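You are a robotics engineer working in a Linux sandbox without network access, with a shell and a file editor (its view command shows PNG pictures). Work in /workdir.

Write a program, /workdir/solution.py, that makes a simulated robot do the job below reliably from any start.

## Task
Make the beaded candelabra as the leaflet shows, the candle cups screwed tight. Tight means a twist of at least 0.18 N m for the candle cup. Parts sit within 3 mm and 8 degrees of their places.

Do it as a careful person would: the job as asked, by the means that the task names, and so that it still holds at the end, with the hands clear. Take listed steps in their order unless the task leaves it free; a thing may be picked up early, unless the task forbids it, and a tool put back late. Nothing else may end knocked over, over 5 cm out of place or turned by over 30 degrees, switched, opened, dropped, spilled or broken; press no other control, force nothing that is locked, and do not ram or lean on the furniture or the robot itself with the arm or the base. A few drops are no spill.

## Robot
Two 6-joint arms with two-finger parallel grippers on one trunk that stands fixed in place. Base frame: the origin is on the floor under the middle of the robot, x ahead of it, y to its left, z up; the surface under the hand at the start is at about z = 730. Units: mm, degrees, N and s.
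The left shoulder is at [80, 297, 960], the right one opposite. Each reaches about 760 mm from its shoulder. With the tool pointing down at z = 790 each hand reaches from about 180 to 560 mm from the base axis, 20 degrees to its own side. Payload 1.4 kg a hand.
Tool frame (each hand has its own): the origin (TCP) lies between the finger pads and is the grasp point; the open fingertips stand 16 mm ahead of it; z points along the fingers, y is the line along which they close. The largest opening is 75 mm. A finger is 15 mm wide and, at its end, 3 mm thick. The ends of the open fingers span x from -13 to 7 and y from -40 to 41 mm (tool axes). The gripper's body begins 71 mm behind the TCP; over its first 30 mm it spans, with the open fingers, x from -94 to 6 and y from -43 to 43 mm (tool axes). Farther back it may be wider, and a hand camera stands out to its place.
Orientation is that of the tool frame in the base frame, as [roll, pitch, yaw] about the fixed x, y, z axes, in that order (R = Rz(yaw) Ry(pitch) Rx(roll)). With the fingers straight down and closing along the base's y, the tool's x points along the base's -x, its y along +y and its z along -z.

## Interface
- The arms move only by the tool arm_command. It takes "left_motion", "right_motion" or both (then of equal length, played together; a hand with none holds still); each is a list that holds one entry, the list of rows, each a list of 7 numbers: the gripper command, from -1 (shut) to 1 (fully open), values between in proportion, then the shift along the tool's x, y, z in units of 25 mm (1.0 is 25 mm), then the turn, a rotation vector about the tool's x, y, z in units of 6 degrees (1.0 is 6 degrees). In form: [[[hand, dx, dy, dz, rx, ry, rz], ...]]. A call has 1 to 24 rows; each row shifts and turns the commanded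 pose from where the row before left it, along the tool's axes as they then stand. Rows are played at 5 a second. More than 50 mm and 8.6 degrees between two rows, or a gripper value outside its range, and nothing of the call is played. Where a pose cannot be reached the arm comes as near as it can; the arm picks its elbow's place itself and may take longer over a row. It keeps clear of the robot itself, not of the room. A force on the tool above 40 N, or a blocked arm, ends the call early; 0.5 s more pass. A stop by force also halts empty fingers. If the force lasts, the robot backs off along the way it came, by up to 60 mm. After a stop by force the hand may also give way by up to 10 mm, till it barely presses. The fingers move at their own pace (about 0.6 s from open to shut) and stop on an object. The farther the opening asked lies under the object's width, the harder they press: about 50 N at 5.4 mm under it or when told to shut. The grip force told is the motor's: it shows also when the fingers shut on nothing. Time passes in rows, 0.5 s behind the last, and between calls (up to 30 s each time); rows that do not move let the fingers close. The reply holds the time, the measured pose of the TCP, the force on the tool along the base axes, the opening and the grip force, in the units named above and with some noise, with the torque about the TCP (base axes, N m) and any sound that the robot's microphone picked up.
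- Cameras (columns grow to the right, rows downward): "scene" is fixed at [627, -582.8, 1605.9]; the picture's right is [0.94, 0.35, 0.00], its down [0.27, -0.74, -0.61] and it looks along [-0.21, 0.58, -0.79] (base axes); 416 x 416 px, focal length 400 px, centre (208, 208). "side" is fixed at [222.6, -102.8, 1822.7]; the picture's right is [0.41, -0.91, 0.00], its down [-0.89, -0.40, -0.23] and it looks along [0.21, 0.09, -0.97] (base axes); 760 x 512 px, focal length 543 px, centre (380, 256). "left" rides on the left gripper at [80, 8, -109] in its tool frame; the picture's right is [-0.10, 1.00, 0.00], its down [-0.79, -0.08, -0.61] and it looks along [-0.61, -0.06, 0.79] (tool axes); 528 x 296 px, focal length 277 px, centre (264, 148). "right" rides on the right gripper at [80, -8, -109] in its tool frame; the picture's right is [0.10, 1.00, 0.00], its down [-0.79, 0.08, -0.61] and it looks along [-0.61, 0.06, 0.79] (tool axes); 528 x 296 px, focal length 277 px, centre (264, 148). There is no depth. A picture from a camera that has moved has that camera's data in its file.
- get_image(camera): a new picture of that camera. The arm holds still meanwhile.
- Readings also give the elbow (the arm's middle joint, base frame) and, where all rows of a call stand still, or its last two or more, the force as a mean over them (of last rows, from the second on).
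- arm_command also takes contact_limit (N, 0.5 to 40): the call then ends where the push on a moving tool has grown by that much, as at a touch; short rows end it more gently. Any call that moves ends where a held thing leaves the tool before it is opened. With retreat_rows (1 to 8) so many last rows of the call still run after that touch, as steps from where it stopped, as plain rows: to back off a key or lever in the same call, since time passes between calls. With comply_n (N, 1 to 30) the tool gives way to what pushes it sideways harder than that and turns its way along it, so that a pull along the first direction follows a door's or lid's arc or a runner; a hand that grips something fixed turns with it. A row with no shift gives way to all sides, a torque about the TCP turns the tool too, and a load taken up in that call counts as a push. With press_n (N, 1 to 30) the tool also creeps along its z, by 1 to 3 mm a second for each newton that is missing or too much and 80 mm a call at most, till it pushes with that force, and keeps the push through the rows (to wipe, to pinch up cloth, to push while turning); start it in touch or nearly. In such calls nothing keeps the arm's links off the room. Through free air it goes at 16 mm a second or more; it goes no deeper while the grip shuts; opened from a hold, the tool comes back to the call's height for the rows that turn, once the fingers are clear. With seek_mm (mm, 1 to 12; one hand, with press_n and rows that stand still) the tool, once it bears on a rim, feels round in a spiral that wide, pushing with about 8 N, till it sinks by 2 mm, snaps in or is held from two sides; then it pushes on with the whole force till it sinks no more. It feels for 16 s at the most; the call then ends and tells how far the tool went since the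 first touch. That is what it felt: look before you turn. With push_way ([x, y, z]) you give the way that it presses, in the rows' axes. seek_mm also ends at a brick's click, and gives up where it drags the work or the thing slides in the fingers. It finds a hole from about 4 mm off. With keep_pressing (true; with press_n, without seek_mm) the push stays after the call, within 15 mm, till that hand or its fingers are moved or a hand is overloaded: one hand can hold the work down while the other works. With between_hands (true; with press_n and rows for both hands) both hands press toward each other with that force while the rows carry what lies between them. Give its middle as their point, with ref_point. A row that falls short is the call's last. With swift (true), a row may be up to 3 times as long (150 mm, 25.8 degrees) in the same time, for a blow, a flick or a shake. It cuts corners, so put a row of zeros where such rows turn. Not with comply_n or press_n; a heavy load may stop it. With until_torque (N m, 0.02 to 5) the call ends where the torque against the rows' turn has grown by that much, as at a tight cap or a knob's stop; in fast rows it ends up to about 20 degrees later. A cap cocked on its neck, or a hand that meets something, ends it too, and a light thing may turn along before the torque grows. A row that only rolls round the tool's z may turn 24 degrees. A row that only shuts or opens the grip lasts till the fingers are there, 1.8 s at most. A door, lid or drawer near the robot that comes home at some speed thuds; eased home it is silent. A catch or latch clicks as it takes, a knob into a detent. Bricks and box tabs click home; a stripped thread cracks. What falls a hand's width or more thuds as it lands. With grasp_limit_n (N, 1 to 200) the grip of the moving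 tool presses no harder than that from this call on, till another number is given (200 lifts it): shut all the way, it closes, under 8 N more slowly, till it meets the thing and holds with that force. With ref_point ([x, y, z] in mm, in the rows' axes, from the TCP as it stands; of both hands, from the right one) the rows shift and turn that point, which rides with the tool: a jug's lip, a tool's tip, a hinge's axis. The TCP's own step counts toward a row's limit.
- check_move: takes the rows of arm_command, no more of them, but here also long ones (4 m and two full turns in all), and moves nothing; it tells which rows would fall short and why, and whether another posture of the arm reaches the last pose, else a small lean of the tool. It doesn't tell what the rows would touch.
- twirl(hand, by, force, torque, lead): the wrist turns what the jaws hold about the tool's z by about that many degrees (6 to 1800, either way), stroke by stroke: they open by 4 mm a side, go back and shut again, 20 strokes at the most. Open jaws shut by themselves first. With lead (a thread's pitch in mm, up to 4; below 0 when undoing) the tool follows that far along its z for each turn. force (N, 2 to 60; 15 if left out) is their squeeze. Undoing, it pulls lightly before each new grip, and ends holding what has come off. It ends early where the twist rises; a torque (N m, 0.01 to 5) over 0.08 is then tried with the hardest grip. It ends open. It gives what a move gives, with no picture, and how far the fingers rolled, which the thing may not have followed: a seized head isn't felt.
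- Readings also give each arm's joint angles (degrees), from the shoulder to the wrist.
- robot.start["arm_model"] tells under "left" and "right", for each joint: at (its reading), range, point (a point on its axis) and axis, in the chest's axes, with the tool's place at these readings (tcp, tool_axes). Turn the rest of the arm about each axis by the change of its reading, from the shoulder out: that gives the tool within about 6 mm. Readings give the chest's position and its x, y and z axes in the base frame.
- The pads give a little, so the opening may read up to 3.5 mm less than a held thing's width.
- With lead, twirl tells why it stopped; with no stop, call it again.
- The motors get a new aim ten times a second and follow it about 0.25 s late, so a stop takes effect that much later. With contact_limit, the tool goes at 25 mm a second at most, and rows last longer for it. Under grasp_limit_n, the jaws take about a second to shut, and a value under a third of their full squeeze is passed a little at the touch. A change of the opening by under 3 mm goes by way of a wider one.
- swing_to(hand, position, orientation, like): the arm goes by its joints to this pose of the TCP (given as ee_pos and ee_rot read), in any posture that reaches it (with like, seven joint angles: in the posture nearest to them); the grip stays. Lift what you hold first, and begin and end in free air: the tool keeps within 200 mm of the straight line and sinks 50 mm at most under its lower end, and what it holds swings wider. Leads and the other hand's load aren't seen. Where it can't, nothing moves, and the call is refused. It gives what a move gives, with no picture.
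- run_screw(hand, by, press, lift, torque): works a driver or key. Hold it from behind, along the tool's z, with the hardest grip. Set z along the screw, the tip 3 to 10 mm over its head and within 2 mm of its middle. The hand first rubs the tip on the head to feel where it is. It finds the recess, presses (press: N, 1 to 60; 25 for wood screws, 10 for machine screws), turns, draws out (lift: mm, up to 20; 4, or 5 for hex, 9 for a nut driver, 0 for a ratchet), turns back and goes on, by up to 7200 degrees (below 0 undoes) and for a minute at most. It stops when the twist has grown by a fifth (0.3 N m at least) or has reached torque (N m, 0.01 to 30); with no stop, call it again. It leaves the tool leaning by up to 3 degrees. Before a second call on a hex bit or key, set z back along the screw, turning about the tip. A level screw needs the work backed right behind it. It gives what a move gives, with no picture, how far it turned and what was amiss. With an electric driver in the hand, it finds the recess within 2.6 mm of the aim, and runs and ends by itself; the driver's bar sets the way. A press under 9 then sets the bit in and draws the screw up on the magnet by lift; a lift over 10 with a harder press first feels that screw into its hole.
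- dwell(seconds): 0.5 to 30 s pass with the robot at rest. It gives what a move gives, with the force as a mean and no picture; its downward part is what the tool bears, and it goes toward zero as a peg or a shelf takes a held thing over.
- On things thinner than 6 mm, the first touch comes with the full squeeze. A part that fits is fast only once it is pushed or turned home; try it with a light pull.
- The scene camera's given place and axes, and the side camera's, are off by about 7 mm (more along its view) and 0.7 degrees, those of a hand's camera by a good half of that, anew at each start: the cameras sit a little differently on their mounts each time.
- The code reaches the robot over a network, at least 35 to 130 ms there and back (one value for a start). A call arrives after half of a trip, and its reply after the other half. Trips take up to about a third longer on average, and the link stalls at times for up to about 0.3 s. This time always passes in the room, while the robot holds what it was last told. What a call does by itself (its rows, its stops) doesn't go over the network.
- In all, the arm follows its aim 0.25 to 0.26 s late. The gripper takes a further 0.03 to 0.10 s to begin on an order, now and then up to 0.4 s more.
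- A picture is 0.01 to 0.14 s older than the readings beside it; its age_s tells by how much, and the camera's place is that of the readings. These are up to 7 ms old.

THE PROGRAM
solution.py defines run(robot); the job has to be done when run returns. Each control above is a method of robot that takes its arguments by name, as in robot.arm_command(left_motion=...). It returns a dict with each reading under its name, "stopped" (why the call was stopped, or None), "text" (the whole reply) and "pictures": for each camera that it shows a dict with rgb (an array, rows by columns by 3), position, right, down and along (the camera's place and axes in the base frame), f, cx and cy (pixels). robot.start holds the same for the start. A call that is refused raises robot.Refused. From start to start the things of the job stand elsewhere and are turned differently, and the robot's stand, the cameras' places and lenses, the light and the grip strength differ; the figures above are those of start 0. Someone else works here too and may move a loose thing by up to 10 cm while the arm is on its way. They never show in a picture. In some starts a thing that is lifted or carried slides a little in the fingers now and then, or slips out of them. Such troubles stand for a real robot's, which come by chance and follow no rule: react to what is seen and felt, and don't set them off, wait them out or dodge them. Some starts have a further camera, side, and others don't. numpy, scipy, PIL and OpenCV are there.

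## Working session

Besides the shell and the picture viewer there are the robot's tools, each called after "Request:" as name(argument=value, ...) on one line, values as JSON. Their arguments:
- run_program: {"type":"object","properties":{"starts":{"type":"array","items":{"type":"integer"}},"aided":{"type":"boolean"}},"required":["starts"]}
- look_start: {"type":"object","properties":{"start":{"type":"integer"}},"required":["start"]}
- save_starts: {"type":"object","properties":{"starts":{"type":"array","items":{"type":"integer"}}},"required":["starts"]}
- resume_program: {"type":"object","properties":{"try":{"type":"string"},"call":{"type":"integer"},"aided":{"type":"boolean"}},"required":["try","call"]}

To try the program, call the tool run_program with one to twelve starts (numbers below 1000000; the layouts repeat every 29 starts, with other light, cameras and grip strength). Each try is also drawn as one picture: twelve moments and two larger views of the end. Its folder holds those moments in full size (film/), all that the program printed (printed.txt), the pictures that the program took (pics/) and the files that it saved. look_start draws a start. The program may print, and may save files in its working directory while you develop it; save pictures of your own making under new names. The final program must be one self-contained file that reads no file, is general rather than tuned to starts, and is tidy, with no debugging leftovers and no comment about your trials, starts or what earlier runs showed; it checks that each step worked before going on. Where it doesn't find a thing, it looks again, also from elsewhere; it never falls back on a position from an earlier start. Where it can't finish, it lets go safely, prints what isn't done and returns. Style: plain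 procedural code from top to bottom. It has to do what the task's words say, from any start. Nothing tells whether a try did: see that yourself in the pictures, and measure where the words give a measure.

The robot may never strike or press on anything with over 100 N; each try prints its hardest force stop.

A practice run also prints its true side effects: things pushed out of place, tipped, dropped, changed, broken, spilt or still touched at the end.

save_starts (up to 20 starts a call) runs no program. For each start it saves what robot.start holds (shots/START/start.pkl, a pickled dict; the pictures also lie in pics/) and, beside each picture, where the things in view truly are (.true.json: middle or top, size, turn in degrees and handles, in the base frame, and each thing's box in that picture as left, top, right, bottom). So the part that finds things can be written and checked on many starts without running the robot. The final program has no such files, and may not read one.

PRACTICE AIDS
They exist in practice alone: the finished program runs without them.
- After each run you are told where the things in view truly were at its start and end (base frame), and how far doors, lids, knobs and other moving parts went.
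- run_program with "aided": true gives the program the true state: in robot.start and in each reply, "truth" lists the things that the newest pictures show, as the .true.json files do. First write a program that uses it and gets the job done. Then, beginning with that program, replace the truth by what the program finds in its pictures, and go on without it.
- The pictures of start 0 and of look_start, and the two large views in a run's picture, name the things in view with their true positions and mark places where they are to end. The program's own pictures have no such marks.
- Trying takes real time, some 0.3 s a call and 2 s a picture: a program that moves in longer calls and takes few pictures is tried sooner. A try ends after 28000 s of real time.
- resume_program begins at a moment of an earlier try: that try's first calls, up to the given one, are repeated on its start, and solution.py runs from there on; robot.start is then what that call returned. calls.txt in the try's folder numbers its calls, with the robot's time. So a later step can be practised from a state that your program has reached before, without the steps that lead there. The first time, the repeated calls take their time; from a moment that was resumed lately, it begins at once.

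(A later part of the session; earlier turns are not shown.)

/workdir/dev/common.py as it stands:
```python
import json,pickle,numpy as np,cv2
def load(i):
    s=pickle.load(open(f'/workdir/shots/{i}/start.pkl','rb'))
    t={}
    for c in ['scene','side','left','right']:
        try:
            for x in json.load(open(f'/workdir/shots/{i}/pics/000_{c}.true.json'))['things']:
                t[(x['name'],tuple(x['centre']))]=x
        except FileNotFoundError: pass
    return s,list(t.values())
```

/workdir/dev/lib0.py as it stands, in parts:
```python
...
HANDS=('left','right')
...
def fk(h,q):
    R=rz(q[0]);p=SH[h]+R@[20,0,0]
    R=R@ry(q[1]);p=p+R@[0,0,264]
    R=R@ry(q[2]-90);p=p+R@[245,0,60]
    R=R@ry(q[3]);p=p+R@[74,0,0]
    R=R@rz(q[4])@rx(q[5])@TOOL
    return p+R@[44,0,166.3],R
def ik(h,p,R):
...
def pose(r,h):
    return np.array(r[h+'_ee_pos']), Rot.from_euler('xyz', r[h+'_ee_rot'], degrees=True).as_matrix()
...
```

View /workdir/pics/a.png

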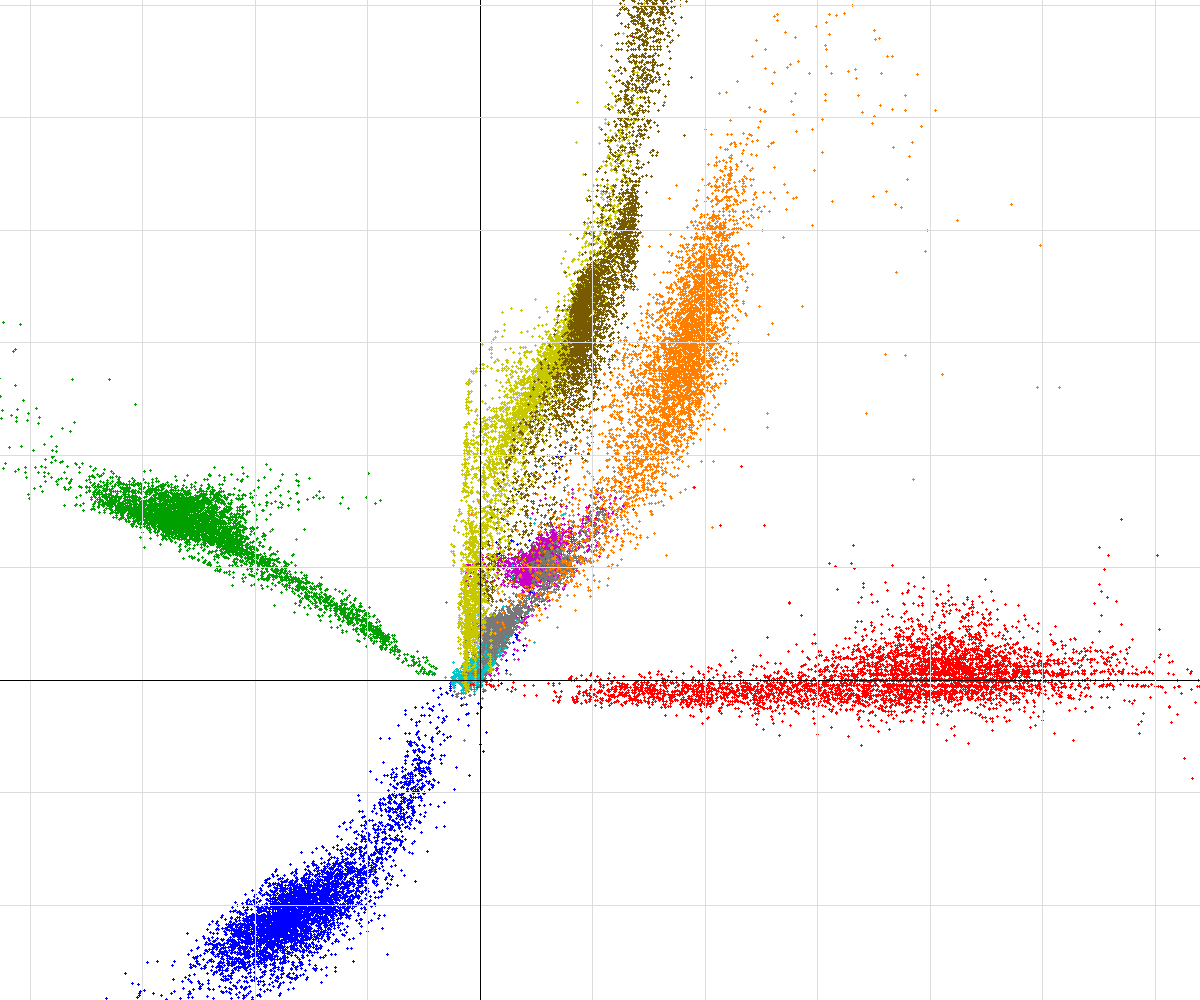

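```bash
cd /workdir; cat > dev/vis0.py <<'E'
import numpy as np,cv2
from scipy.spatial.transform import Rotation as Rot
def ball(R,h): return [(np.sqrt(R*R-z*z),z) for z in np.linspace(-h/2,h/2,7)]
SHAPE={'blue':ball(13,21),'green':ball(16,26),'red':[(8,-10),(13,-3),(13,3),(8,10)],'orange':[(9,-12),(10,-6),(10,6),(9,12)],
 'white':[(11,-6),(12,-4),(12,4),(11,6)],'dish':[(22.5,-5),(22.5,5)],'cup':[(7,-18),(13.5,-6),(13.5,18)]}
NAME={'blue':'blue','gree':'green','red ':'red','oran':'orange','whit':'white','drip':'dish','cand':'cup'}
def feats(rgb,sig=0.7):
    l=np.log(cv2.GaussianBlur(rgb.astype(np.float32),(0,0),sig)+8)
    F=np.dstack([l[...,0]-l[...,1],l[...,1]-l[...,2],l.mean(2)])
    low=F[170:,90:440].reshape(-1,3)
    return F-np.median(low[low[:,2]<np.percentile(low[:,2],35)],0)
def masks(F):
    a,b,L=F[...,0],F[...,1],F[...,2]
    return {'blue':(a+b<-0.33)&(b<-0.2),'green':(a<-0.22)&(b>0.1),'red':(a>0.33)&(b<0.3*a),
      'orange':(a>0.3)&(b>0.43)&(b<3.1*a-0.2)&(b>0.8*a),'white':(b<0.06)&(b>-0.08)&(abs(a)<0.08)&(L>0.85),'brass':(b-2.2*a>0.13)&(a>-0.1)&(b>0.2)}
def project(cam,P):
    p,R=cam;q=(np.asarray(P)-p)@R
    return q[...,:2]/q[...,2:]*277+[263.5,147.5]
def ray(cam,u): return cam[1]@np.array([(u[0]-263.5)/277,(u[1]-147.5)/277,1])
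def onplane(cam,u,z): d=ray(cam,u);return cam[0]+d*(z-cam[0][2])/d[2]
ANG=np.linspace(0,2*np.pi,32,endpoint=False)
def cloud(kind): return np.array([[r*np.cos(t),r*np.sin(t),z] for r,z in SHAPE[kind] for t in ANG])
CL={k:cloud(k) for k in SHAPE}
def outline(cam,kind,P):
    u=project(cam,CL[kind]+P);return u[cv2.convexHull(u.astype(np.float32),returnPoints=False)[:,0]]
def centroid(poly):
    m=cv2.moments(poly.astype(np.float32));return np.array([m['m10'],m['m01']])/max(m['m00'],1e-6),m['m00']
def camof(p): return np.array(p['position']),Rot.from_matrix(np.array([p['right'],p['down'],p['along']]).T).as_matrix()
def contour(cam,kind,P,n=40):
    o=outline(cam,kind,P);o=np.vstack([o,o[:1]]);s=np.r_[0,np.cumsum(np.linalg.norm(np.diff(o,axis=0),axis=1))]
    t=np.linspace(0,s[-1],n,endpoint=False);c=np.c_[np.interp(t,s,o[:,0]),np.interp(t,s,o[:,1])]
    d=np.roll(c,-1,0)-np.roll(c,1,0);nn=np.c_[d[:,1],-d[:,0]];nn/=np.linalg.norm(nn,axis=1)[:,None]
    return c,nn*np.sign(np.sum(nn*(c-c.mean(0))))
def sample(im,u): return cv2.remap(im,u[...,0].astype(np.float32),u[...,1].astype(np.float32),cv2.INTER_LINEAR,borderMode=cv2.BORDER_REPLICATE)
def refine(rgb,cam,kind,P):
    im=rgb.astype(np.float32);im=im-0.6*im.mean(2,keepdims=True)
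    c,n=contour(cam,kind,P);sh=np.zeros(3);s=np.arange(-3,3.01,0.25)
    A=np.c_[n,np.ones(len(n))]
    for it in range(3):
        pr=sample(im,(c+sh[:2]+sh[2]*n)[:,None]+s[None,:,None]*n[:,None])
        g=np.linalg.norm(pr[:,4:]-pr[:,:-4],axis=2)*np.exp(-s[2:-2]**2/18)
        w=np.maximum(g-0.7*g.max(1,keepdims=True),0);e=(w*s[2:-2]).sum(1)/(w.sum(1)+1e-9)
        W=np.ones(len(e))
        for _ in range(5):
            d=np.linalg.lstsq(A*W[:,None],e*W,rcond=None)[0];r=e-A@d;W=1/np.sqrt(1+(r/0.5)**2)
        sh+=d
    return project(cam,P)+sh[:2],sh[2],np.median(abs(r))
def blobs(rgb,cam,kinds=('blue','green','red','orange','white')):
    F=feats(rgb);M=masks(F);out=[]
    dark=cv2.morphologyEx(((F[...,2]<0.35)&(np.hypot(F[...,0],F[...,1])<0.15)).astype(np.uint8),cv2.MORPH_OPEN,np.ones((3,3)))
    n,lab,st,_=cv2.connectedComponentsWithStats(dark);dark=cv2.dilate((st[lab,4]>1500).astype(np.uint8)*dark,np.ones((5,5)))
    for kind in kinds:
        m=cv2.morphologyEx(M['brass' if kind in('dish','cup') else kind].astype(np.uint8),cv2.MORPH_CLOSE,np.ones((3,3)))
        m=cv2.morphologyEx(m,cv2.MORPH_OPEN,np.ones((3,3)))
        for c in cv2.findContours(m,cv2.RETR_EXTERNAL,cv2.CHAIN_APPROX_NONE)[0]:
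            if len(c)<12: continue
            h=cv2.convexHull(c)[:,0];u,A=centroid(h);A+=len(c)/2
            if ray(cam,u)[2]>-0.2: continue
            P=onplane(cam,u,735+SHAPE[kind][-1][1])
            uo,Ao=centroid(outline(cam,kind,P));P=onplane(cam,u+project(cam,P)-uo,P[2])
            if not 0.55<A/Ao<1.5: continue
            o=outline(cam,kind,P)
            if (o<1).any() or (o>[526,294]).any() or dark[h[:,1],h[:,0]].any(): continue
            v,grow,err=refine(rgb,cam,kind,P)
            out.append((kind,v,A/Ao,grow,err,np.linalg.norm(P-cam[0])))
    return out
E
cat > dev/cal0.py <<'E'
import sys;sys.path.insert(0,'dev')
from lib0 import *
from vis0 import *
from scipy.optimize import least_squares
np.set_printoptions(precision=2,suppress=True,linewidth=200)
L=pickle.load(open(sys.argv[1]+'/log.pkl','rb'))
import common
s,T=common.load(int(sys.argv[1].split('start')[1]))
T=[(NAME[x['name'][:4]],np.array(x['centre'])) for x in T]
T=[(k,np.r_[P[:2],(730 if P[2]-SHAPE[k][-1][1]<735 else 739)+SHAPE[k][-1][1]]) for k,P in T]
def mount(h):
    sg=1 if h=='left' else -1
    p=np.array([80,8*sg,-109.]);al=-p/np.linalg.norm(p);r=np.array([-0.1*sg,1,0]);r-=al*(r@al);r/=np.linalg.norm(r)
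    return p,np.array([r,np.cross(al,r),al]).T
for h in HANDS:
    V=[x for x in L if x['cam']==h]
    ms=[]
    for x in V:
        p,R=pose(x['read'],h);c=camof(x['pic']);ms.append(np.r_[R.T@(c[0]-p),Rot.from_matrix(mount(h)[1].T@R.T@c[1]).as_rotvec(degrees=True)])
    print(h,'mount',np.mean(ms,0),np.std(ms,0))
    mp,mR=mount(h);mp=np.mean(ms,0)[:3];mR=mR@Rot.from_rotvec(np.mean(ms,0)[3:],degrees=True).as_matrix()
    V=[x for x in V if x['tag']!='geo'];obs=[]
    for x in V:
        c=camof(x['pic']);R=c[1]@mR.T;x['q']=ik(h,c[0]-R@mp,R)
        x['b']=blobs(x['pic']['rgb'],c)
    def cam(z,q):
        qq=q+z[:6]
        if len(z)>12:
            a2,a3,a4=np.radians(np.cumsum(q[1:4])-[0,90,90]);l4=np.cos(a4);l3=np.cos(a3-0.24)+0.3*l4
            qq=qq+[0,z[12]*(np.sin(a2)+l3*0.7),z[13]*l3,z[14]*l4,0,0]
        p,R=fk(h,qq);return p+R@(mp+z[6:9]),R@mR@Rot.from_rotvec(z[9:12],degrees=True).as_matrix()
    for npar in (12,15):
      z=np.zeros(npar)
      for gate in (45,20,8,4):
        obs=[]
        for i,x in enumerate(V):
            c=cam(z,x['q'])
            for kind,u,*_ in x['b']:
                d=[(np.linalg.norm(project(c,P)-u),j) for j,(k,P) in enumerate(T) if k==kind and (P-c[0])@c[1][:,2]>0]
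                if d and min(d)[0]<gate: obs.append((i,min(d)[1],u,_))
        I=np.array([o[0] for o in obs]);J=np.array([o[1] for o in obs]);U=np.array([o[2] for o in obs]);PP=np.array([t[1] for t in T])
        def f(z):
            P=PP+np.c_[z[npar:].reshape(-1,2),np.zeros(len(PP))];r=np.zeros((len(obs),2))
            for i in set(I): r[I==i]=project(cam(z[:npar],V[i]['q']),P[J[I==i]])-U[I==i]
            return np.r_[r.ravel(),z[:6]/3*.4,z[6:9]/3*.4,z[9:12]/.4*.4,z[12:npar]/2*.4,z[npar:]/0.3*.4]
        r=least_squares(f,np.r_[z,np.zeros(2*len(T))],loss='soft_l1',f_scale=gate/8);z=r.x[:npar]
      res=r.fun[:2*len(obs)].reshape(-1,2)
      print(h,len(obs),'z',z,'rms',np.sqrt((res**2).mean()),'med',np.median(abs(res)))
    for i in range(len(V)):
        if (I==i).any(): print(i,V[i]['tag'],V[i]['q'].round(1),len(V[i]['b']),(I==i).sum(),res[I==i].mean(0),res[I==i].std(0))
    for k in SHAPE:
        m=[n for n,o in enumerate(obs) if T[o[1]][0]==k]
        if m: print(k,len(m),res[m].mean(0),res[m].std(0),np.mean([obs[n][3] for n in m],0))
E
python3 dev/cal0.py runs/005_start9; python3 dev/cal0.py runs/005_start31 | grep -v cal
```

```text
left mount [  81.03    7.56 -109.26   -1.36    0.06   -0.06] [0.18 0.29 0.19 0.04 0.03 0.03]
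left 40 z [  0.87   2.83  -1.74   2.46  -0.68   1.13  -2.84  -1.21 -24.01  -0.08  -0.09   0.01] rms 1.0902240838420927 med 0.7480582962081215
left 52 z [-0.14  5.27 -1.59  5.24  0.41  0.46  5.72  2.67 -6.86 -1.17 -0.59 -0.61 -1.61 -3.9   2.72] rms 1.0721492759792302 med 0.6319881770692817
1 cal [ 4.9 44.2 49.2 76.7 -0.1 -0.1] 3 1 [-1.36  2.31] [0. 0.]
2 cal [-20.   38.2  57.3  71.    5.8 -24. ] 3 2 [0.57 0.45] [1.23 0.28]
3 cal [-30.1  28.1  70.7  86.2   0.2  -0.4] 7 6 [0.51 0.82] [0.73 1.13]
4 cal [-36.   23.8  82.1  75.8  -0.   20.7] 7 4 [ 0.4  -2.14] [0.2  0.52]
5 cal [-11.6  17.   99.2  52.4   7.7 -28.9] 4 3 [-0.31 -0.09] [0.36 0.15]
6 cal [-32.6  31.3  65.6  76.8  -5.8  37.6] 9 6 [ 0.97 -0.99] [1.06 0.59]
7 cal [  5.1  16.7  92.1  62.7 -10.3  50.1] 9 5 [-0.6   0.58] [1.13 0.77]
8 cal [ 22.2  26.7  86.9  44.5 -18.4  39.7] 3 3 [0.45 0.26] [0.85 0.03]
9 cal [ -0.5  39.   75.8  33.3 -10.9  17.7] 2 1 [ 0.45 -0.95] [0. 0.]
10 cal [-23.2   9.8 113.6  38.7   4.4 -11.3] 12 10 [-0.67 -0.54] [0.62 0.53]
11 cal [-23.3   6.4 123.9  30.   21.9 -43.1] 5 4 [0.17 0.86] [0.56 0.67]
12 cal [ 35.3   7.9 100.2  58.1 -12.4  44.4] 8 7 [-0.45  0.51] [1.01 0.64]
blue 11 [-0.51  0.35] [0.96 0.85] [  0.94   0.03   0.16 406.46]
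green 3 [ 0.28 -0.27] [1.34 0.56] [  0.94   0.26   0.26 458.31]
red 13 [0.02 0.31] [1.24 0.84] [  1.     0.18   0.35 446.5 ]
orange 12 [0.06 0.05] [0.73 1.38] [  0.7   -0.49   0.34 387.33]
white 13 [ 0.21 -0.76] [0.78 1.06] [  0.93  -0.22   0.24 415.08]
right mount [  79.25   -8.08 -109.41   -1.36   -0.09    0.1 ] [0.39 0.68 0.41 0.03 0.04 0.04]
right 24 z [  0.49   4.07  -2.73   4.77  -2.69  -0.78   1.11 -15.95  -4.09  -1.     0.81   1.7 ] rms 1.2585004489153713 med 0.46566398271427545
right 27 z [  0.94   8.76   5.68   7.73  -3.57  -0.23   2.3  -11.2   -2.37  -0.52   0.78   1.65  -2.63 -12.74   3.59] rms 1.1848430408609667 med 0.5567262334872112
2 cal [20.3 38.3 57.  71.3 -6.3 24.5] 6 1 [ 0.09 -0.07] [0. 0.]
3 cal [29.8 28.2 70.3 82.5 -0.1 -0.1] 6 3 [-0.95  1.23] [1.63 1.49]
4 cal [ 37.5  22.7  85.   73.3  -0.2 -25.6] 8 6 [ 0.12 -0.72] [0.23 1.26]
6 cal [ 34.4  29.9  68.6  74.6   6.7 -43.2] 12 7 [-0.5  -0.35] [0.68 0.74]
7 cal [ -2.6  22.2  86.7  63.2  11.7 -54.9] 5 1 [0.01 1.19] [0. 0.]
8 cal [-17.8  33.7  78.5  46.2  20.4 -42.5] 5 3 [0.25 0.4 ] [0.45 1.62]
10 cal [ 24.   11.2 113.8  35.8  -1.9   5.4] 4 2 [0.57 0.18] [0.59 0.51]
12 cal [-30.8  15.7  92.8  58.3  14.1 -47.3] 6 4 [1.16 0.53] [1.52 0.86]
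blue 2 [0.32 0.43] [0.33 0.35] [  1.2    1.2    0.21 634.04]
green 5 [0.76 0.52] [1.18 0.7 ] [  1.24   1.43   0.24 436.63]
red 6 [0.32 0.19] [1.14 1.27] [  1.01   0.81   0.35 582.71]
orange 8 [-0.24  0.28] [0.48 0.9 ] [  0.88   0.5    0.2  450.76]
white 6 [-0.58 -0.85] [1.28 1.69] [  1.1    0.04   0.38 497.68]
left mount [  80.78    8.07 -109.5    -1.26   -0.02   -0.08] [0.16 0.31 0.22 0.03 0.04 0.04]
left 82 z [-0.65  0.37  0.06 -1.8   0.31  0.25 -2.33  1.34  1.24 -0.58 -0.03 -0.09] rms 0.9178837477787175 med 0.47902227883101034
left 82 z [-0.57 -2.85  4.15 -2.52  0.24  0.33 -4.42  1.38  6.62 -0.15 -0.16 -0.19  1.37 -2.67  1.58] rms 0.7207542710096845 med 0.34603666731809923
13 rep [-24.6  37.8  63.6  50.5   4.5  -7.1] 6 2 [-0.02  0.26] [0.02 0.08]
14 rep [-24.7  38.3  62.9  50.8   4.6  -7. ] 5 2 [ 2.04 -0.14] [0.04 0.16]
15 rep [-24.7  38.   63.2  50.5   4.9  -7.2] 8 2 [-0.34  0.36] [0.04 0.28]
16 rep [-24.6  38.1  62.8  50.8   4.5  -7. ] 8 2 [2.02 0.52] [0.1  0.01]
17 rep [-24.7  38.4  62.7  51.    4.8  -7.2] 6 2 [-0.17 -0.38] [0.16 0.08]
18 rep [-24.7  38.5  62.5  51.1   4.8  -7.2] 6 2 [-0.12 -0.43] [0.01 0.03]
19 rep [-24.7  38.3  62.8  50.7   4.8  -7.2] 6 2 [-0.24 -0.27] [0.04 0.09]
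20 fine [-24.7  38.3  62.8  50.7   4.8  -7.2] 6 2 [-0.22 -0.23] [0.01 0.03]
21 fine [-24.6  38.5  62.4  50.9   4.8  -7.1] 9 2 [-0.17  0.23] [0.18 0.15]
22 fine [-24.5  38.6  62.1  50.9   4.8  -7. ] 9 2 [-0.22  0.25] [0.05 0.27]
23 fine [-24.5  38.8  61.8  51.2   4.8  -7. ] 6 2 [-0.16  0.21] [0.   0.24]
24 fine [-24.6  38.8  62.1  51.1   4.8  -7. ] 5 1 [0.07 0.18] [0. 0.]
25 fine [-24.5  38.6  62.6  50.9   4.8  -7. ] 6 2 [ 0.15 -0.29] [0.03 0.13]
26 fine [-24.6  38.5  62.7  50.9   4.8  -7. ] 6 1 [ 0.78 -0.43] [0. 0.]
blue 21 [0.13 0.13] [0.8  0.67] [  0.98   0.17   0.15 412.64]
green 16 [ 0.24 -0.13] [0.89 0.34] [  0.93   0.16   0.19 548.16]
red 6 [-0.07 -0.32] [0.77 0.47] [  1.02   0.19   0.26 507.94]
orange 24 [0.01 0.09] [0.71 0.6 ] [  0.84  -0.31   0.34 435.39]
white 15 [ 0.15 -0.27] [0.52 0.97] [  0.86  -0.16   0.28 401.95]
right mount [  79.59   -8.56 -109.67   -1.27   -0.11    0.15] [0.44 0.4  0.27 0.04 0.05 0.04]
right 40 z [ -0.73   1.47  -1.38   2.05   0.74  -0.2   -3.3    2.17 -12.13   0.27  -0.41  -0.44] rms 1.2427251327597284 med 0.7210692524079363
right 43 z [ -0.44   4.64  -5.71   3.17   0.39  -0.11  -1.44   2.38 -13.36  -0.29  -0.54  -0.58  -1.67   2.66  -0.5 ] rms 1.0974228649060658 med 0.5656800963301123
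blue 7 [-0.18 -0.29] [0.98 1.21] [  0.88   0.04   0.15 538.98]
green 7 [0.19 0.37] [0.34 0.39] [  0.95   0.4    0.25 436.36]
red 16 [0.25 0.12] [0.88 0.89] [  1.04   0.41   0.37 372.04]
orange 11 [-0.48 -0.25] [1.51 0.92] [  0.71  -0.1    0.21 457.5 ]
white 2 [-1.64 -2.22] [0.74 1.11] [  0.76   0.5    0.13 630.35]
```

```bash
cd /workdir; cat > dev/show.py <<'E'
import sys;sys.path.insert(0,'dev')
from lib0 import *
from vis0 import *
L=pickle.load(open(sys.argv[1]+'/log.pkl','rb'))
ims=[]
for x in [x for x in L if x['tag']=='cal'][::2][:12]:
    c=camof(x['pic']);im=x['pic']['rgb'][...,::-1].copy()
    for kind,u,*r in blobs(x['pic']['rgb'],c,list(SHAPE)):
        P=onplane(c,u,735+SHAPE[kind][-1][1]);cv2.polylines(im,[(outline(c,kind,P)*16).astype(np.int32)],True,(255,0,255),1,cv2.LINE_AA,4)
    ims.append(im[::-1,::-1])
cv2.imwrite('pics/a.png',np.vstack([np.hstack(ims[i:i+3]) for i in range(0,len(ims),3)]))
E
python3 dev/show.py runs/005_start9
```

```text
(no output)
```

View /workdir/pics/a.png

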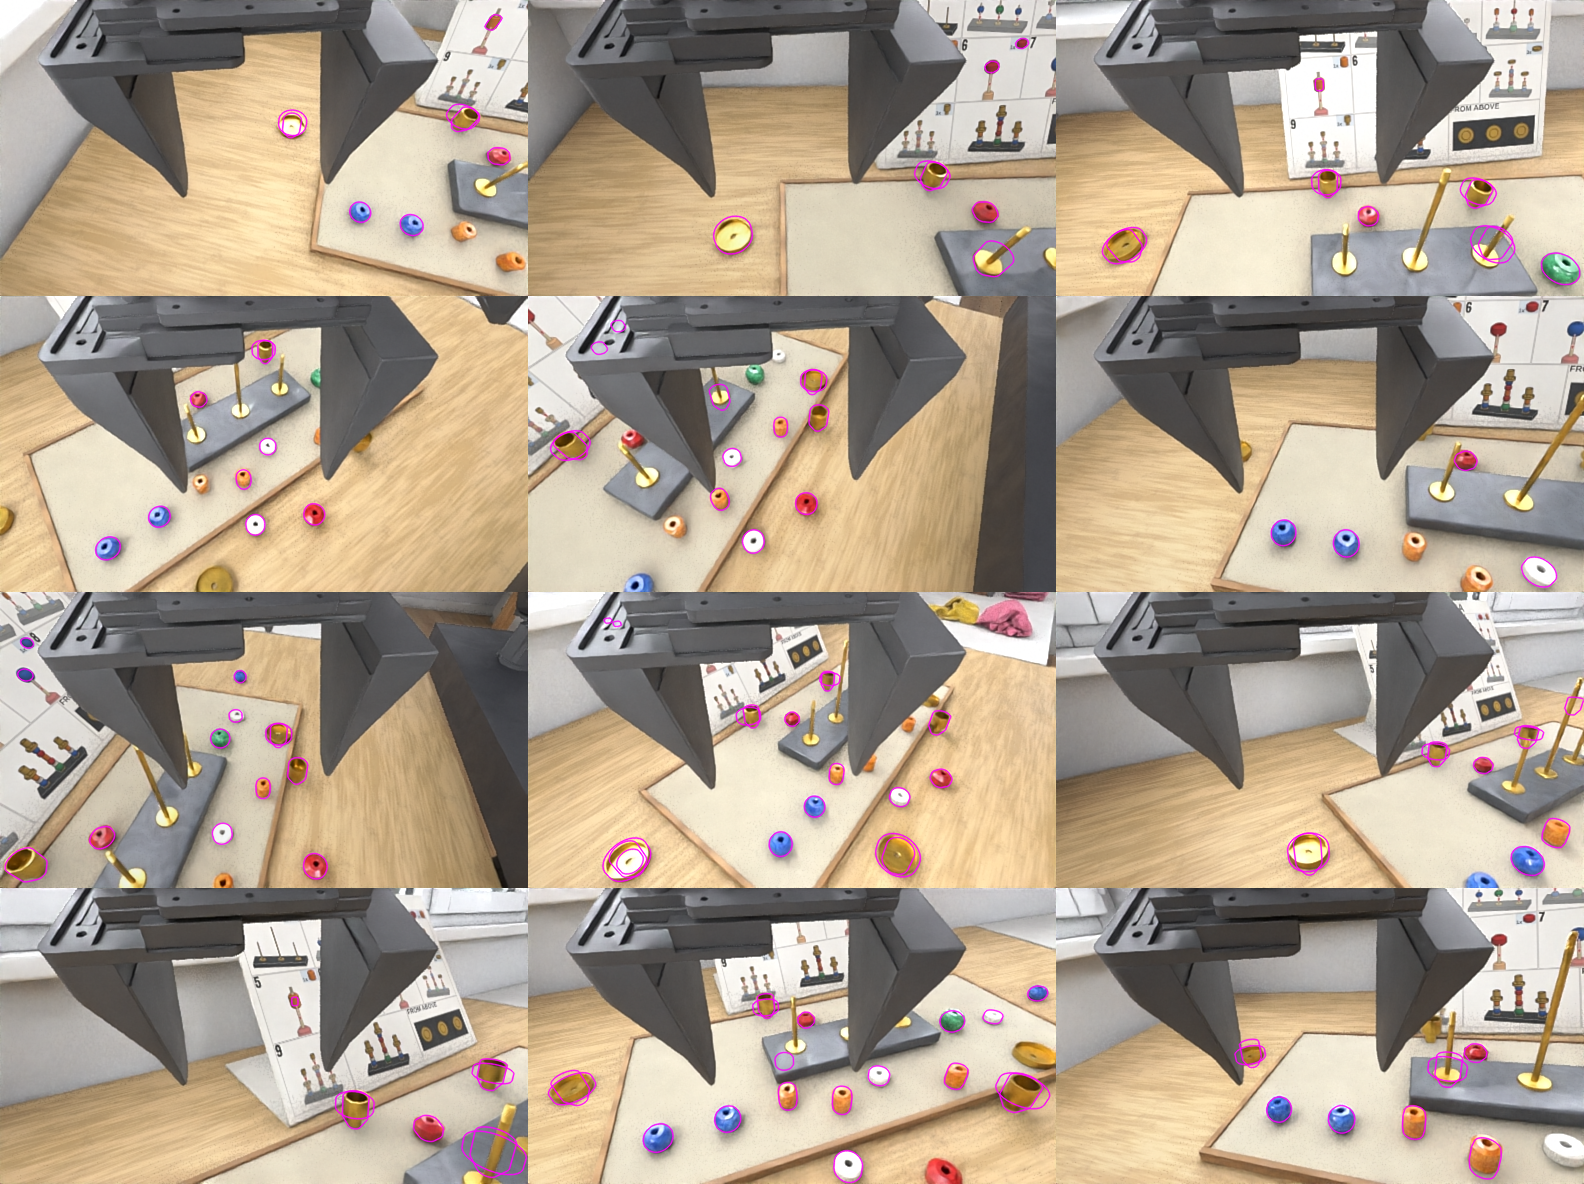

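```bash
cd /workdir; cat > dev/rep.py <<'E'
import sys;sys.path.insert(0,'dev')
from lib0 import *
from vis0 import *
np.set_printoptions(precision=2,suppress=True,linewidth=200)
for run in sys.argv[1:]:
    L=[x for x in pickle.load(open(run+'/log.pkl','rb')) if x['tag'] in('rep','fine')]
    g0=cv2.cvtColor(L[0]['pic']['rgb'],cv2.COLOR_RGB2GRAY);c0=camof(L[0]['pic'])
    F=feats(L[0]['pic']['rgb']);m=cv2.erode((F[...,2]>0.3).astype(np.uint8)|(np.hypot(F[...,0],F[...,1])>.2),np.ones((21,21)));m[240:]=0
    pts=cv2.goodFeaturesToTrack(g0,150,0.03,6,mask=m)
    P=np.array([onplane(c0,u,790) if ray(c0,u)[2]<-0.35 else c0[0]+ray(c0,u)*400 for u in pts[:,0]])
    for x in L:
        g=cv2.cvtColor(x['pic']['rgb'],cv2.COLOR_RGB2GRAY);c=camof(x['pic'])
        p2,st,_=cv2.calcOpticalFlowPyrLK(g0,g,pts,None,winSize=(15,15))
        obs=p2[:,0]-pts[:,0];pred=project(c,P)-pts[:,0];d=obs-pred
        A=np.zeros((len(d),2,3));A[:,0,0]=A[:,1,1]=1;A[:,0,2]=-(pts[:,0,1]-148)/57.3;A[:,1,2]=(pts[:,0,0]-264)/57.3
        A=A.reshape(-1,3);W=np.ones(len(A))
        for _ in range(8): s=np.linalg.lstsq(A*W[:,None],d.ravel()*W,rcond=None)[0];W=1/np.sqrt(1+((d.ravel()-A@s)/.15)**2)
        print(x['tag'],x['read']['left_joint angles'],'obs',np.median(obs,0),'unexplained px,px,deg',s,'age',x['pic']['age_s'],np.median(abs(d.ravel()-A@s)).round(2),x['read']['left_wrist_force'])
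E
python3 dev/rep.py runs/005_start9 runs/005_start31
```

```text
rep [24.6, 38.2, 0.0, 62.3, 51.4, 94.7, 7.6] obs [0. 0.] unexplained px,px,deg [ 0.  0. -0.] age 0.045 0.0 [-2.6, 0.4, -0.7]
rep [24.4, 38.4, 0.0, 62.3, 51.4, 94.4, 7.2] obs [-1.72  3.13] unexplained px,px,deg [-1.93  0.84  0.08] age 0.031 0.14 [3.3, -1.4, 0.8]
rep [24.6, 38.1, 0.0, 62.6, 50.9, 94.8, 7.6] obs [-0.97 -0.93] unexplained px,px,deg [-0.52  0.19 -0.04] age 0.035 0.22 [-3.6, 0.8, -1.4]
rep [24.5, 38.2, 0.0, 62.6, 50.9, 94.4, 7.2] obs [-1.21 -0.95] unexplained px,px,deg [-1.93  0.11  0.03] age 0.034 0.11 [-1.6, 1.9, 0.2]
rep [24.5, 38.5, 0.0, 62.0, 51.6, 94.8, 7.6] obs [-1.38  2.12] unexplained px,px,deg [-0.64  0.75 -0.04] age 0.035 0.15 [2.6, -2.7, 0.2]
rep [24.6, 38.4, 0.0, 62.3, 51.4, 94.8, 7.6] obs [-1.35  2.76] unexplained px,px,deg [-1.17  0.62 -0.  ] age 0.021 0.11 [3.1, -1.2, 1.2]
rep [24.5, 38.2, 0.0, 62.4, 51.0, 94.8, 7.5] obs [-1.42 -1.26] unexplained px,px,deg [-0.34  0.15 -0.03] age 0.041 0.08 [-2.3, 1.8, -0.9]
fine [24.5, 38.2, 0.0, 62.4, 51.0, 94.8, 7.5] obs [-1.44 -1.28] unexplained px,px,deg [-0.36  0.14 -0.03] age 0.026 0.08 [-2.7, 0.7, -0.5]
fine [24.5, 38.4, 0.0, 62.1, 51.2, 94.8, 7.5] obs [-1.41 -1.19] unexplained px,px,deg [-0.32  0.26 -0.04] age 0.022 0.09 [-2.5, 1.4, -0.1]
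fine [24.4, 38.7, 0.0, 61.7, 51.3, 94.7, 7.5] obs [-1.76 -1.47] unexplained px,px,deg [-0.15  0.07 -0.03] age 0.03 0.1 [-2.6, 1.0, -0.8]
fine [24.3, 38.9, 0.0, 61.3, 51.4, 94.7, 7.4] obs [-2.32 -1.4 ] unexplained px,px,deg [-0.07  0.25 -0.01] age 0.022 0.23 [-2.2, 0.6, -1.5]
fine [24.3, 38.9, 0.0, 61.5, 51.4, 94.7, 7.4] obs [-2.3 -0.3] unexplained px,px,deg [-0.26  0.36  0.  ] age 0.051 0.11 [1.5, -0.1, 1.1]
fine [24.4, 38.7, 0.0, 61.8, 51.4, 94.7, 7.4] obs [-2.33  1.63] unexplained px,px,deg [-0.47  0.63  0.03] age 0.046 0.11 [2.5, -1.1, 0.3]
fine [24.4, 38.6, 0.0, 62.1, 51.4, 94.7, 7.4] obs [-2.4   2.31] unexplained px,px,deg [-1.32  0.55  0.02] age 0.051 0.12 [1.9, -1.5, -0.2]
rep [24.6, 37.8, 0.0, 63.5, 50.6, 94.5, 7.1] obs [0. 0.] unexplained px,px,deg [0. 0. 0.] age 0.119 0.0 [-2.0, 0.9, -1.1]
rep [24.6, 38.3, 0.0, 63.0, 50.8, 94.6, 7.0] obs [-0.92  1.85] unexplained px,px,deg [-1.61  0.97  0.02] age 0.121 0.08 [3.0, -1.1, 1.0]
rep [24.7, 38.1, 0.0, 63.1, 50.6, 94.8, 7.2] obs [-0.17 -1.5 ] unexplained px,px,deg [ 0.36  0.01 -0.08] age 0.113 0.09 [-1.2, -0.4, -0.6]
rep [24.6, 38.1, 0.0, 62.9, 50.8, 94.6, 7.0] obs [-1.07 -1.62] unexplained px,px,deg [-1.77  0.32 -0.02] age 0.127 0.15 [-1.5, 0.8, -0.4]
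rep [24.7, 38.5, 0.0, 62.6, 51.0, 94.8, 7.2] obs [-0.2   1.59] unexplained px,px,deg [ 0.5   0.83 -0.1 ] age 0.109 0.14 [2.2, -1.6, 0.8]
rep [24.7, 38.5, 0.0, 62.5, 51.1, 94.8, 7.2] obs [-0.23  1.43] unexplained px,px,deg [ 0.46  0.79 -0.11] age 0.111 0.08 [2.0, -0.7, 2.0]
rep [24.7, 38.3, 0.0, 62.8, 50.7, 94.8, 7.2] obs [-0.28 -0.23] unexplained px,px,deg [ 0.23  0.67 -0.1 ] age 0.113 0.18 [-0.4, -0.1, -0.6]
fine [24.7, 38.3, 0.0, 62.8, 50.7, 94.8, 7.2] obs [-0.32 -0.46] unexplained px,px,deg [ 0.16  0.56 -0.11] age 0.125 0.1 [-0.9, 0.8, -0.3]
fine [24.6, 38.5, 0.0, 62.3, 50.9, 94.8, 7.1] obs [-0.69 -2.05] unexplained px,px,deg [ 0.24  0.12 -0.11] age 0.11 0.11 [-5.2, 2.6, -1.1]
fine [24.5, 38.6, 0.0, 62.2, 50.9, 94.8, 7.0] obs [-1.13 -2.09] unexplained px,px,deg [ 0.4   0.33 -0.07] age 0.138 0.13 [-2.9, 0.7, -0.9]
fine [24.5, 38.8, 0.0, 61.8, 51.1, 94.8, 7.0] obs [-1.15 -2.45] unexplained px,px,deg [ 0.39  0.37 -0.1 ] age 0.109 0.16 [-2.5, 0.6, -0.5]
fine [24.6, 38.8, 0.0, 62.0, 51.1, 94.8, 7.0] obs [-1.12 -0.58] unexplained px,px,deg [-0.16  0.23 -0.1 ] age 0.124 0.09 [-2.7, 1.3, -0.5]
fine [24.5, 38.6, 0.0, 62.5, 51.0, 94.8, 7.0] obs [-1.12  1.41] unexplained px,px,deg [ 0.08  0.74 -0.06] age 0.128 0.07 [1.5, -0.8, 0.0]
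fine [24.6, 38.5, 0.0, 62.7, 50.9, 94.8, 7.0] obs [-1.2  1.8] unexplained px,px,deg [-0.58  0.93 -0.08] age 0.11 0.1 [3.0, -1.1, -0.6]
```

```bash
cd /workdir; python3 -c "
import pickle
L=pickle.load(open('runs/005_start9/log.pkl','rb'))
print(L[8]['cam'],L[8]['truth'][:3],len(L[8]['truth']),len(L[2]['truth']))
"
python3 - <<'E'
import sys;sys.path.insert(0,'/workdir/dev')
from lib0 import *
from vis0 import *
import common
np.set_printoptions(precision=3,suppress=True,linewidth=200)
for h in HANDS:
    ms=[]
    for i in range(40):
        s,_=common.load(i);p,R=pose(s,h);c=camof(s['pictures'][h])
        ms.append(np.r_[R.T@(c[0]-p),(R.T@c[1]).T.ravel(),s['pictures'][h]['f']])
    print(np.mean(ms,0),np.std(ms,0))
E
```

```text
left [{'name': 'blue round bead', 'centre': [456.0, 288.0, 749.0], 'size': [28.0, 26.0, 21.0], 'yaw': -56.0, 'tilt': 0, 'foot_top_z': [739.0, 760.0]}, {'name': 'white disc bead', 'centre': [507.0, -179.0, 745.0], 'size': [26.0, 24.0, 12.0], 'yaw': 93.0, 'tilt': 0, 'foot_top_z': [739.0, 751.0]}, {'name': 'orange barrel bead', 'centre': [462.0, 155.0, 751.0], 'size': [22.0, 20.0, 24.0], 'yaw': 36.0, 'tilt': 0, 'foot_top_z': [739.0, 763.0]}] 16 16
[  80.133    7.869 -109.206   -0.098    0.995    0.      -0.787   -0.077   -0.612   -0.609   -0.06     0.791  277.   ] [0.601 0.532 0.179 0.001 0.    0.001 0.001 0.001 0.001 0.001 0.001 0.001 0.   ]
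[  80.022   -7.85  -109.741    0.097    0.995    0.      -0.787    0.077   -0.612   -0.609    0.06     0.791  277.   ] [0.795 0.758 0.242 0.001 0.    0.001 0.    0.001 0.001 0.001 0.001 0.    0.   ]
```

```bash
cd /workdir; cat > dev/cal1.py <<'E'
import sys;sys.path.insert(0,'dev')
from lib0 import *
from vis0 import *
from scipy.optimize import least_squares
import common
np.set_printoptions(precision=2,suppress=True,linewidth=200)
def mount(h):
    sg=1 if h=='left' else -1
    return np.array([80,7.85*sg,-109.4]),Rot.from_matrix(np.array([[-0.0977*sg,0.9952,0],[-0.787,-0.0773*sg,-0.612],[-0.609,-0.06*sg,0.791]]).T).as_matrix()
def qread(r,h):
    j=np.array(r[h+'_joint angles']);sg=-1 if h=='left' else 1
    return np.array([sg*j[0],j[1],j[3],j[4],-sg*(j[5]-90),sg*j[6]])
if __name__=='__main__':
  for run in sys.argv[1:]:
    L=pickle.load(open(run+'/log.pkl','rb'))
    for h in HANDS:
        mp,mR=mount(h);D=[]
        for x in [x for x in L if x['cam']==h]:
            c=camof(x['pic']);R=c[1]@mR.T;p=c[0]-R@mp;q=ik(h,p,R)
            D.append(np.r_[q-qread(x['read'],h),p-pose(x['read'],h)[0],fk(h,qread(x['read'],h))[0]-p])
        print(h,np.mean(D,0),'\n    ',np.std(D,0))
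        if h=='left': print(np.array(D)[13:27,6:])
E
python3 dev/cal1.py runs/005_start9 runs/005_start31
```

```text
left [-0.05 -0.27  0.53 -0.29  0.02 -0.02 -0.94 -0.06 -0.44  0.99  0.13  0.47] 
     [0.06 0.07 0.15 0.09 0.04 0.06 0.14 0.18 0.13 0.21 0.3  0.31]
[[-0.96  0.16 -0.53  1.11  0.26  0.4 ]
 [-0.8  -0.24 -0.39  0.97  0.19  0.81]
 [-0.97  0.05 -0.25  0.96 -0.05  0.43]
 [-0.87 -0.1  -0.45  0.62 -0.04 -0.17]
 [-0.78 -0.44 -0.5   1.16  0.82  0.56]
 [-0.87  0.1  -0.56  1.11  0.29  0.84]
 [-0.91 -0.12 -0.43  0.99  0.37  0.36]
 [-0.91 -0.12 -0.42  0.99  0.38  0.36]
 [-0.85 -0.19 -0.43  0.79  0.42  0.2 ]
 [-1.05 -0.26 -0.44  1.    0.2  -0.02]
 [-0.95 -0.15 -0.64  1.05  0.15  0.92]
 [-0.88  0.06 -0.41  0.99  0.35  0.24]
 [-0.79  0.21 -0.58  0.84 -0.27  1.21]
 [-0.93 -0.08 -0.28  1.16  0.59  0.27]]
right [ 0.02  0.2  -0.35  0.11 -0.02  0.05  1.05  0.4   0.36 -1.04 -0.4  -0.37] 
     [0.08 0.07 0.11 0.1  0.04 0.07 0.17 0.26 0.36 0.27 0.3  0.34]
left [ 0.03 -0.16  0.33 -0.1  -0.06  0.07 -0.87  0.32 -0.34  0.82 -0.33  0.31] 
     [0.05 0.06 0.11 0.06 0.04 0.04 0.15 0.15 0.1  0.18 0.3  0.24]
[[-0.66  0.45 -0.62  0.72 -0.57  0.59]
 [-0.9   0.35 -0.32  0.81  0.26  0.12]
 [-0.89  0.16 -0.37  0.66 -0.38 -0.11]
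 [-0.67  0.04 -0.44  0.58  0.38  0.11]
 [-1.06  0.51 -0.42  0.83 -0.72  0.25]
 [-0.87  0.52 -0.25  0.72 -0.72  0.42]
 [-0.71  0.28 -0.32  0.72 -0.5   0.42]
 [-0.7   0.27 -0.31  0.72 -0.49  0.4 ]
 [-0.89  0.35 -0.38  0.96 -0.22  0.45]
 [-0.98  0.05 -0.26  0.75  0.02  0.24]
 [-0.89  0.06 -0.18  0.97 -0.07  0.07]
 [-0.72  0.23 -0.41  0.75 -0.44  0.56]
 [-0.75  0.3  -0.43  0.91  0.21  0.38]
 [-0.83  0.33 -0.42  0.91  0.01  0.11]]
right [-0.12  0.23 -0.37  0.23  0.02 -0.03  0.87 -0.53  0.25 -0.9   0.59 -0.17] 
     [0.07 0.08 0.14 0.08 0.05 0.09 0.25 0.16 0.22 0.31 0.18 0.3 ]
```

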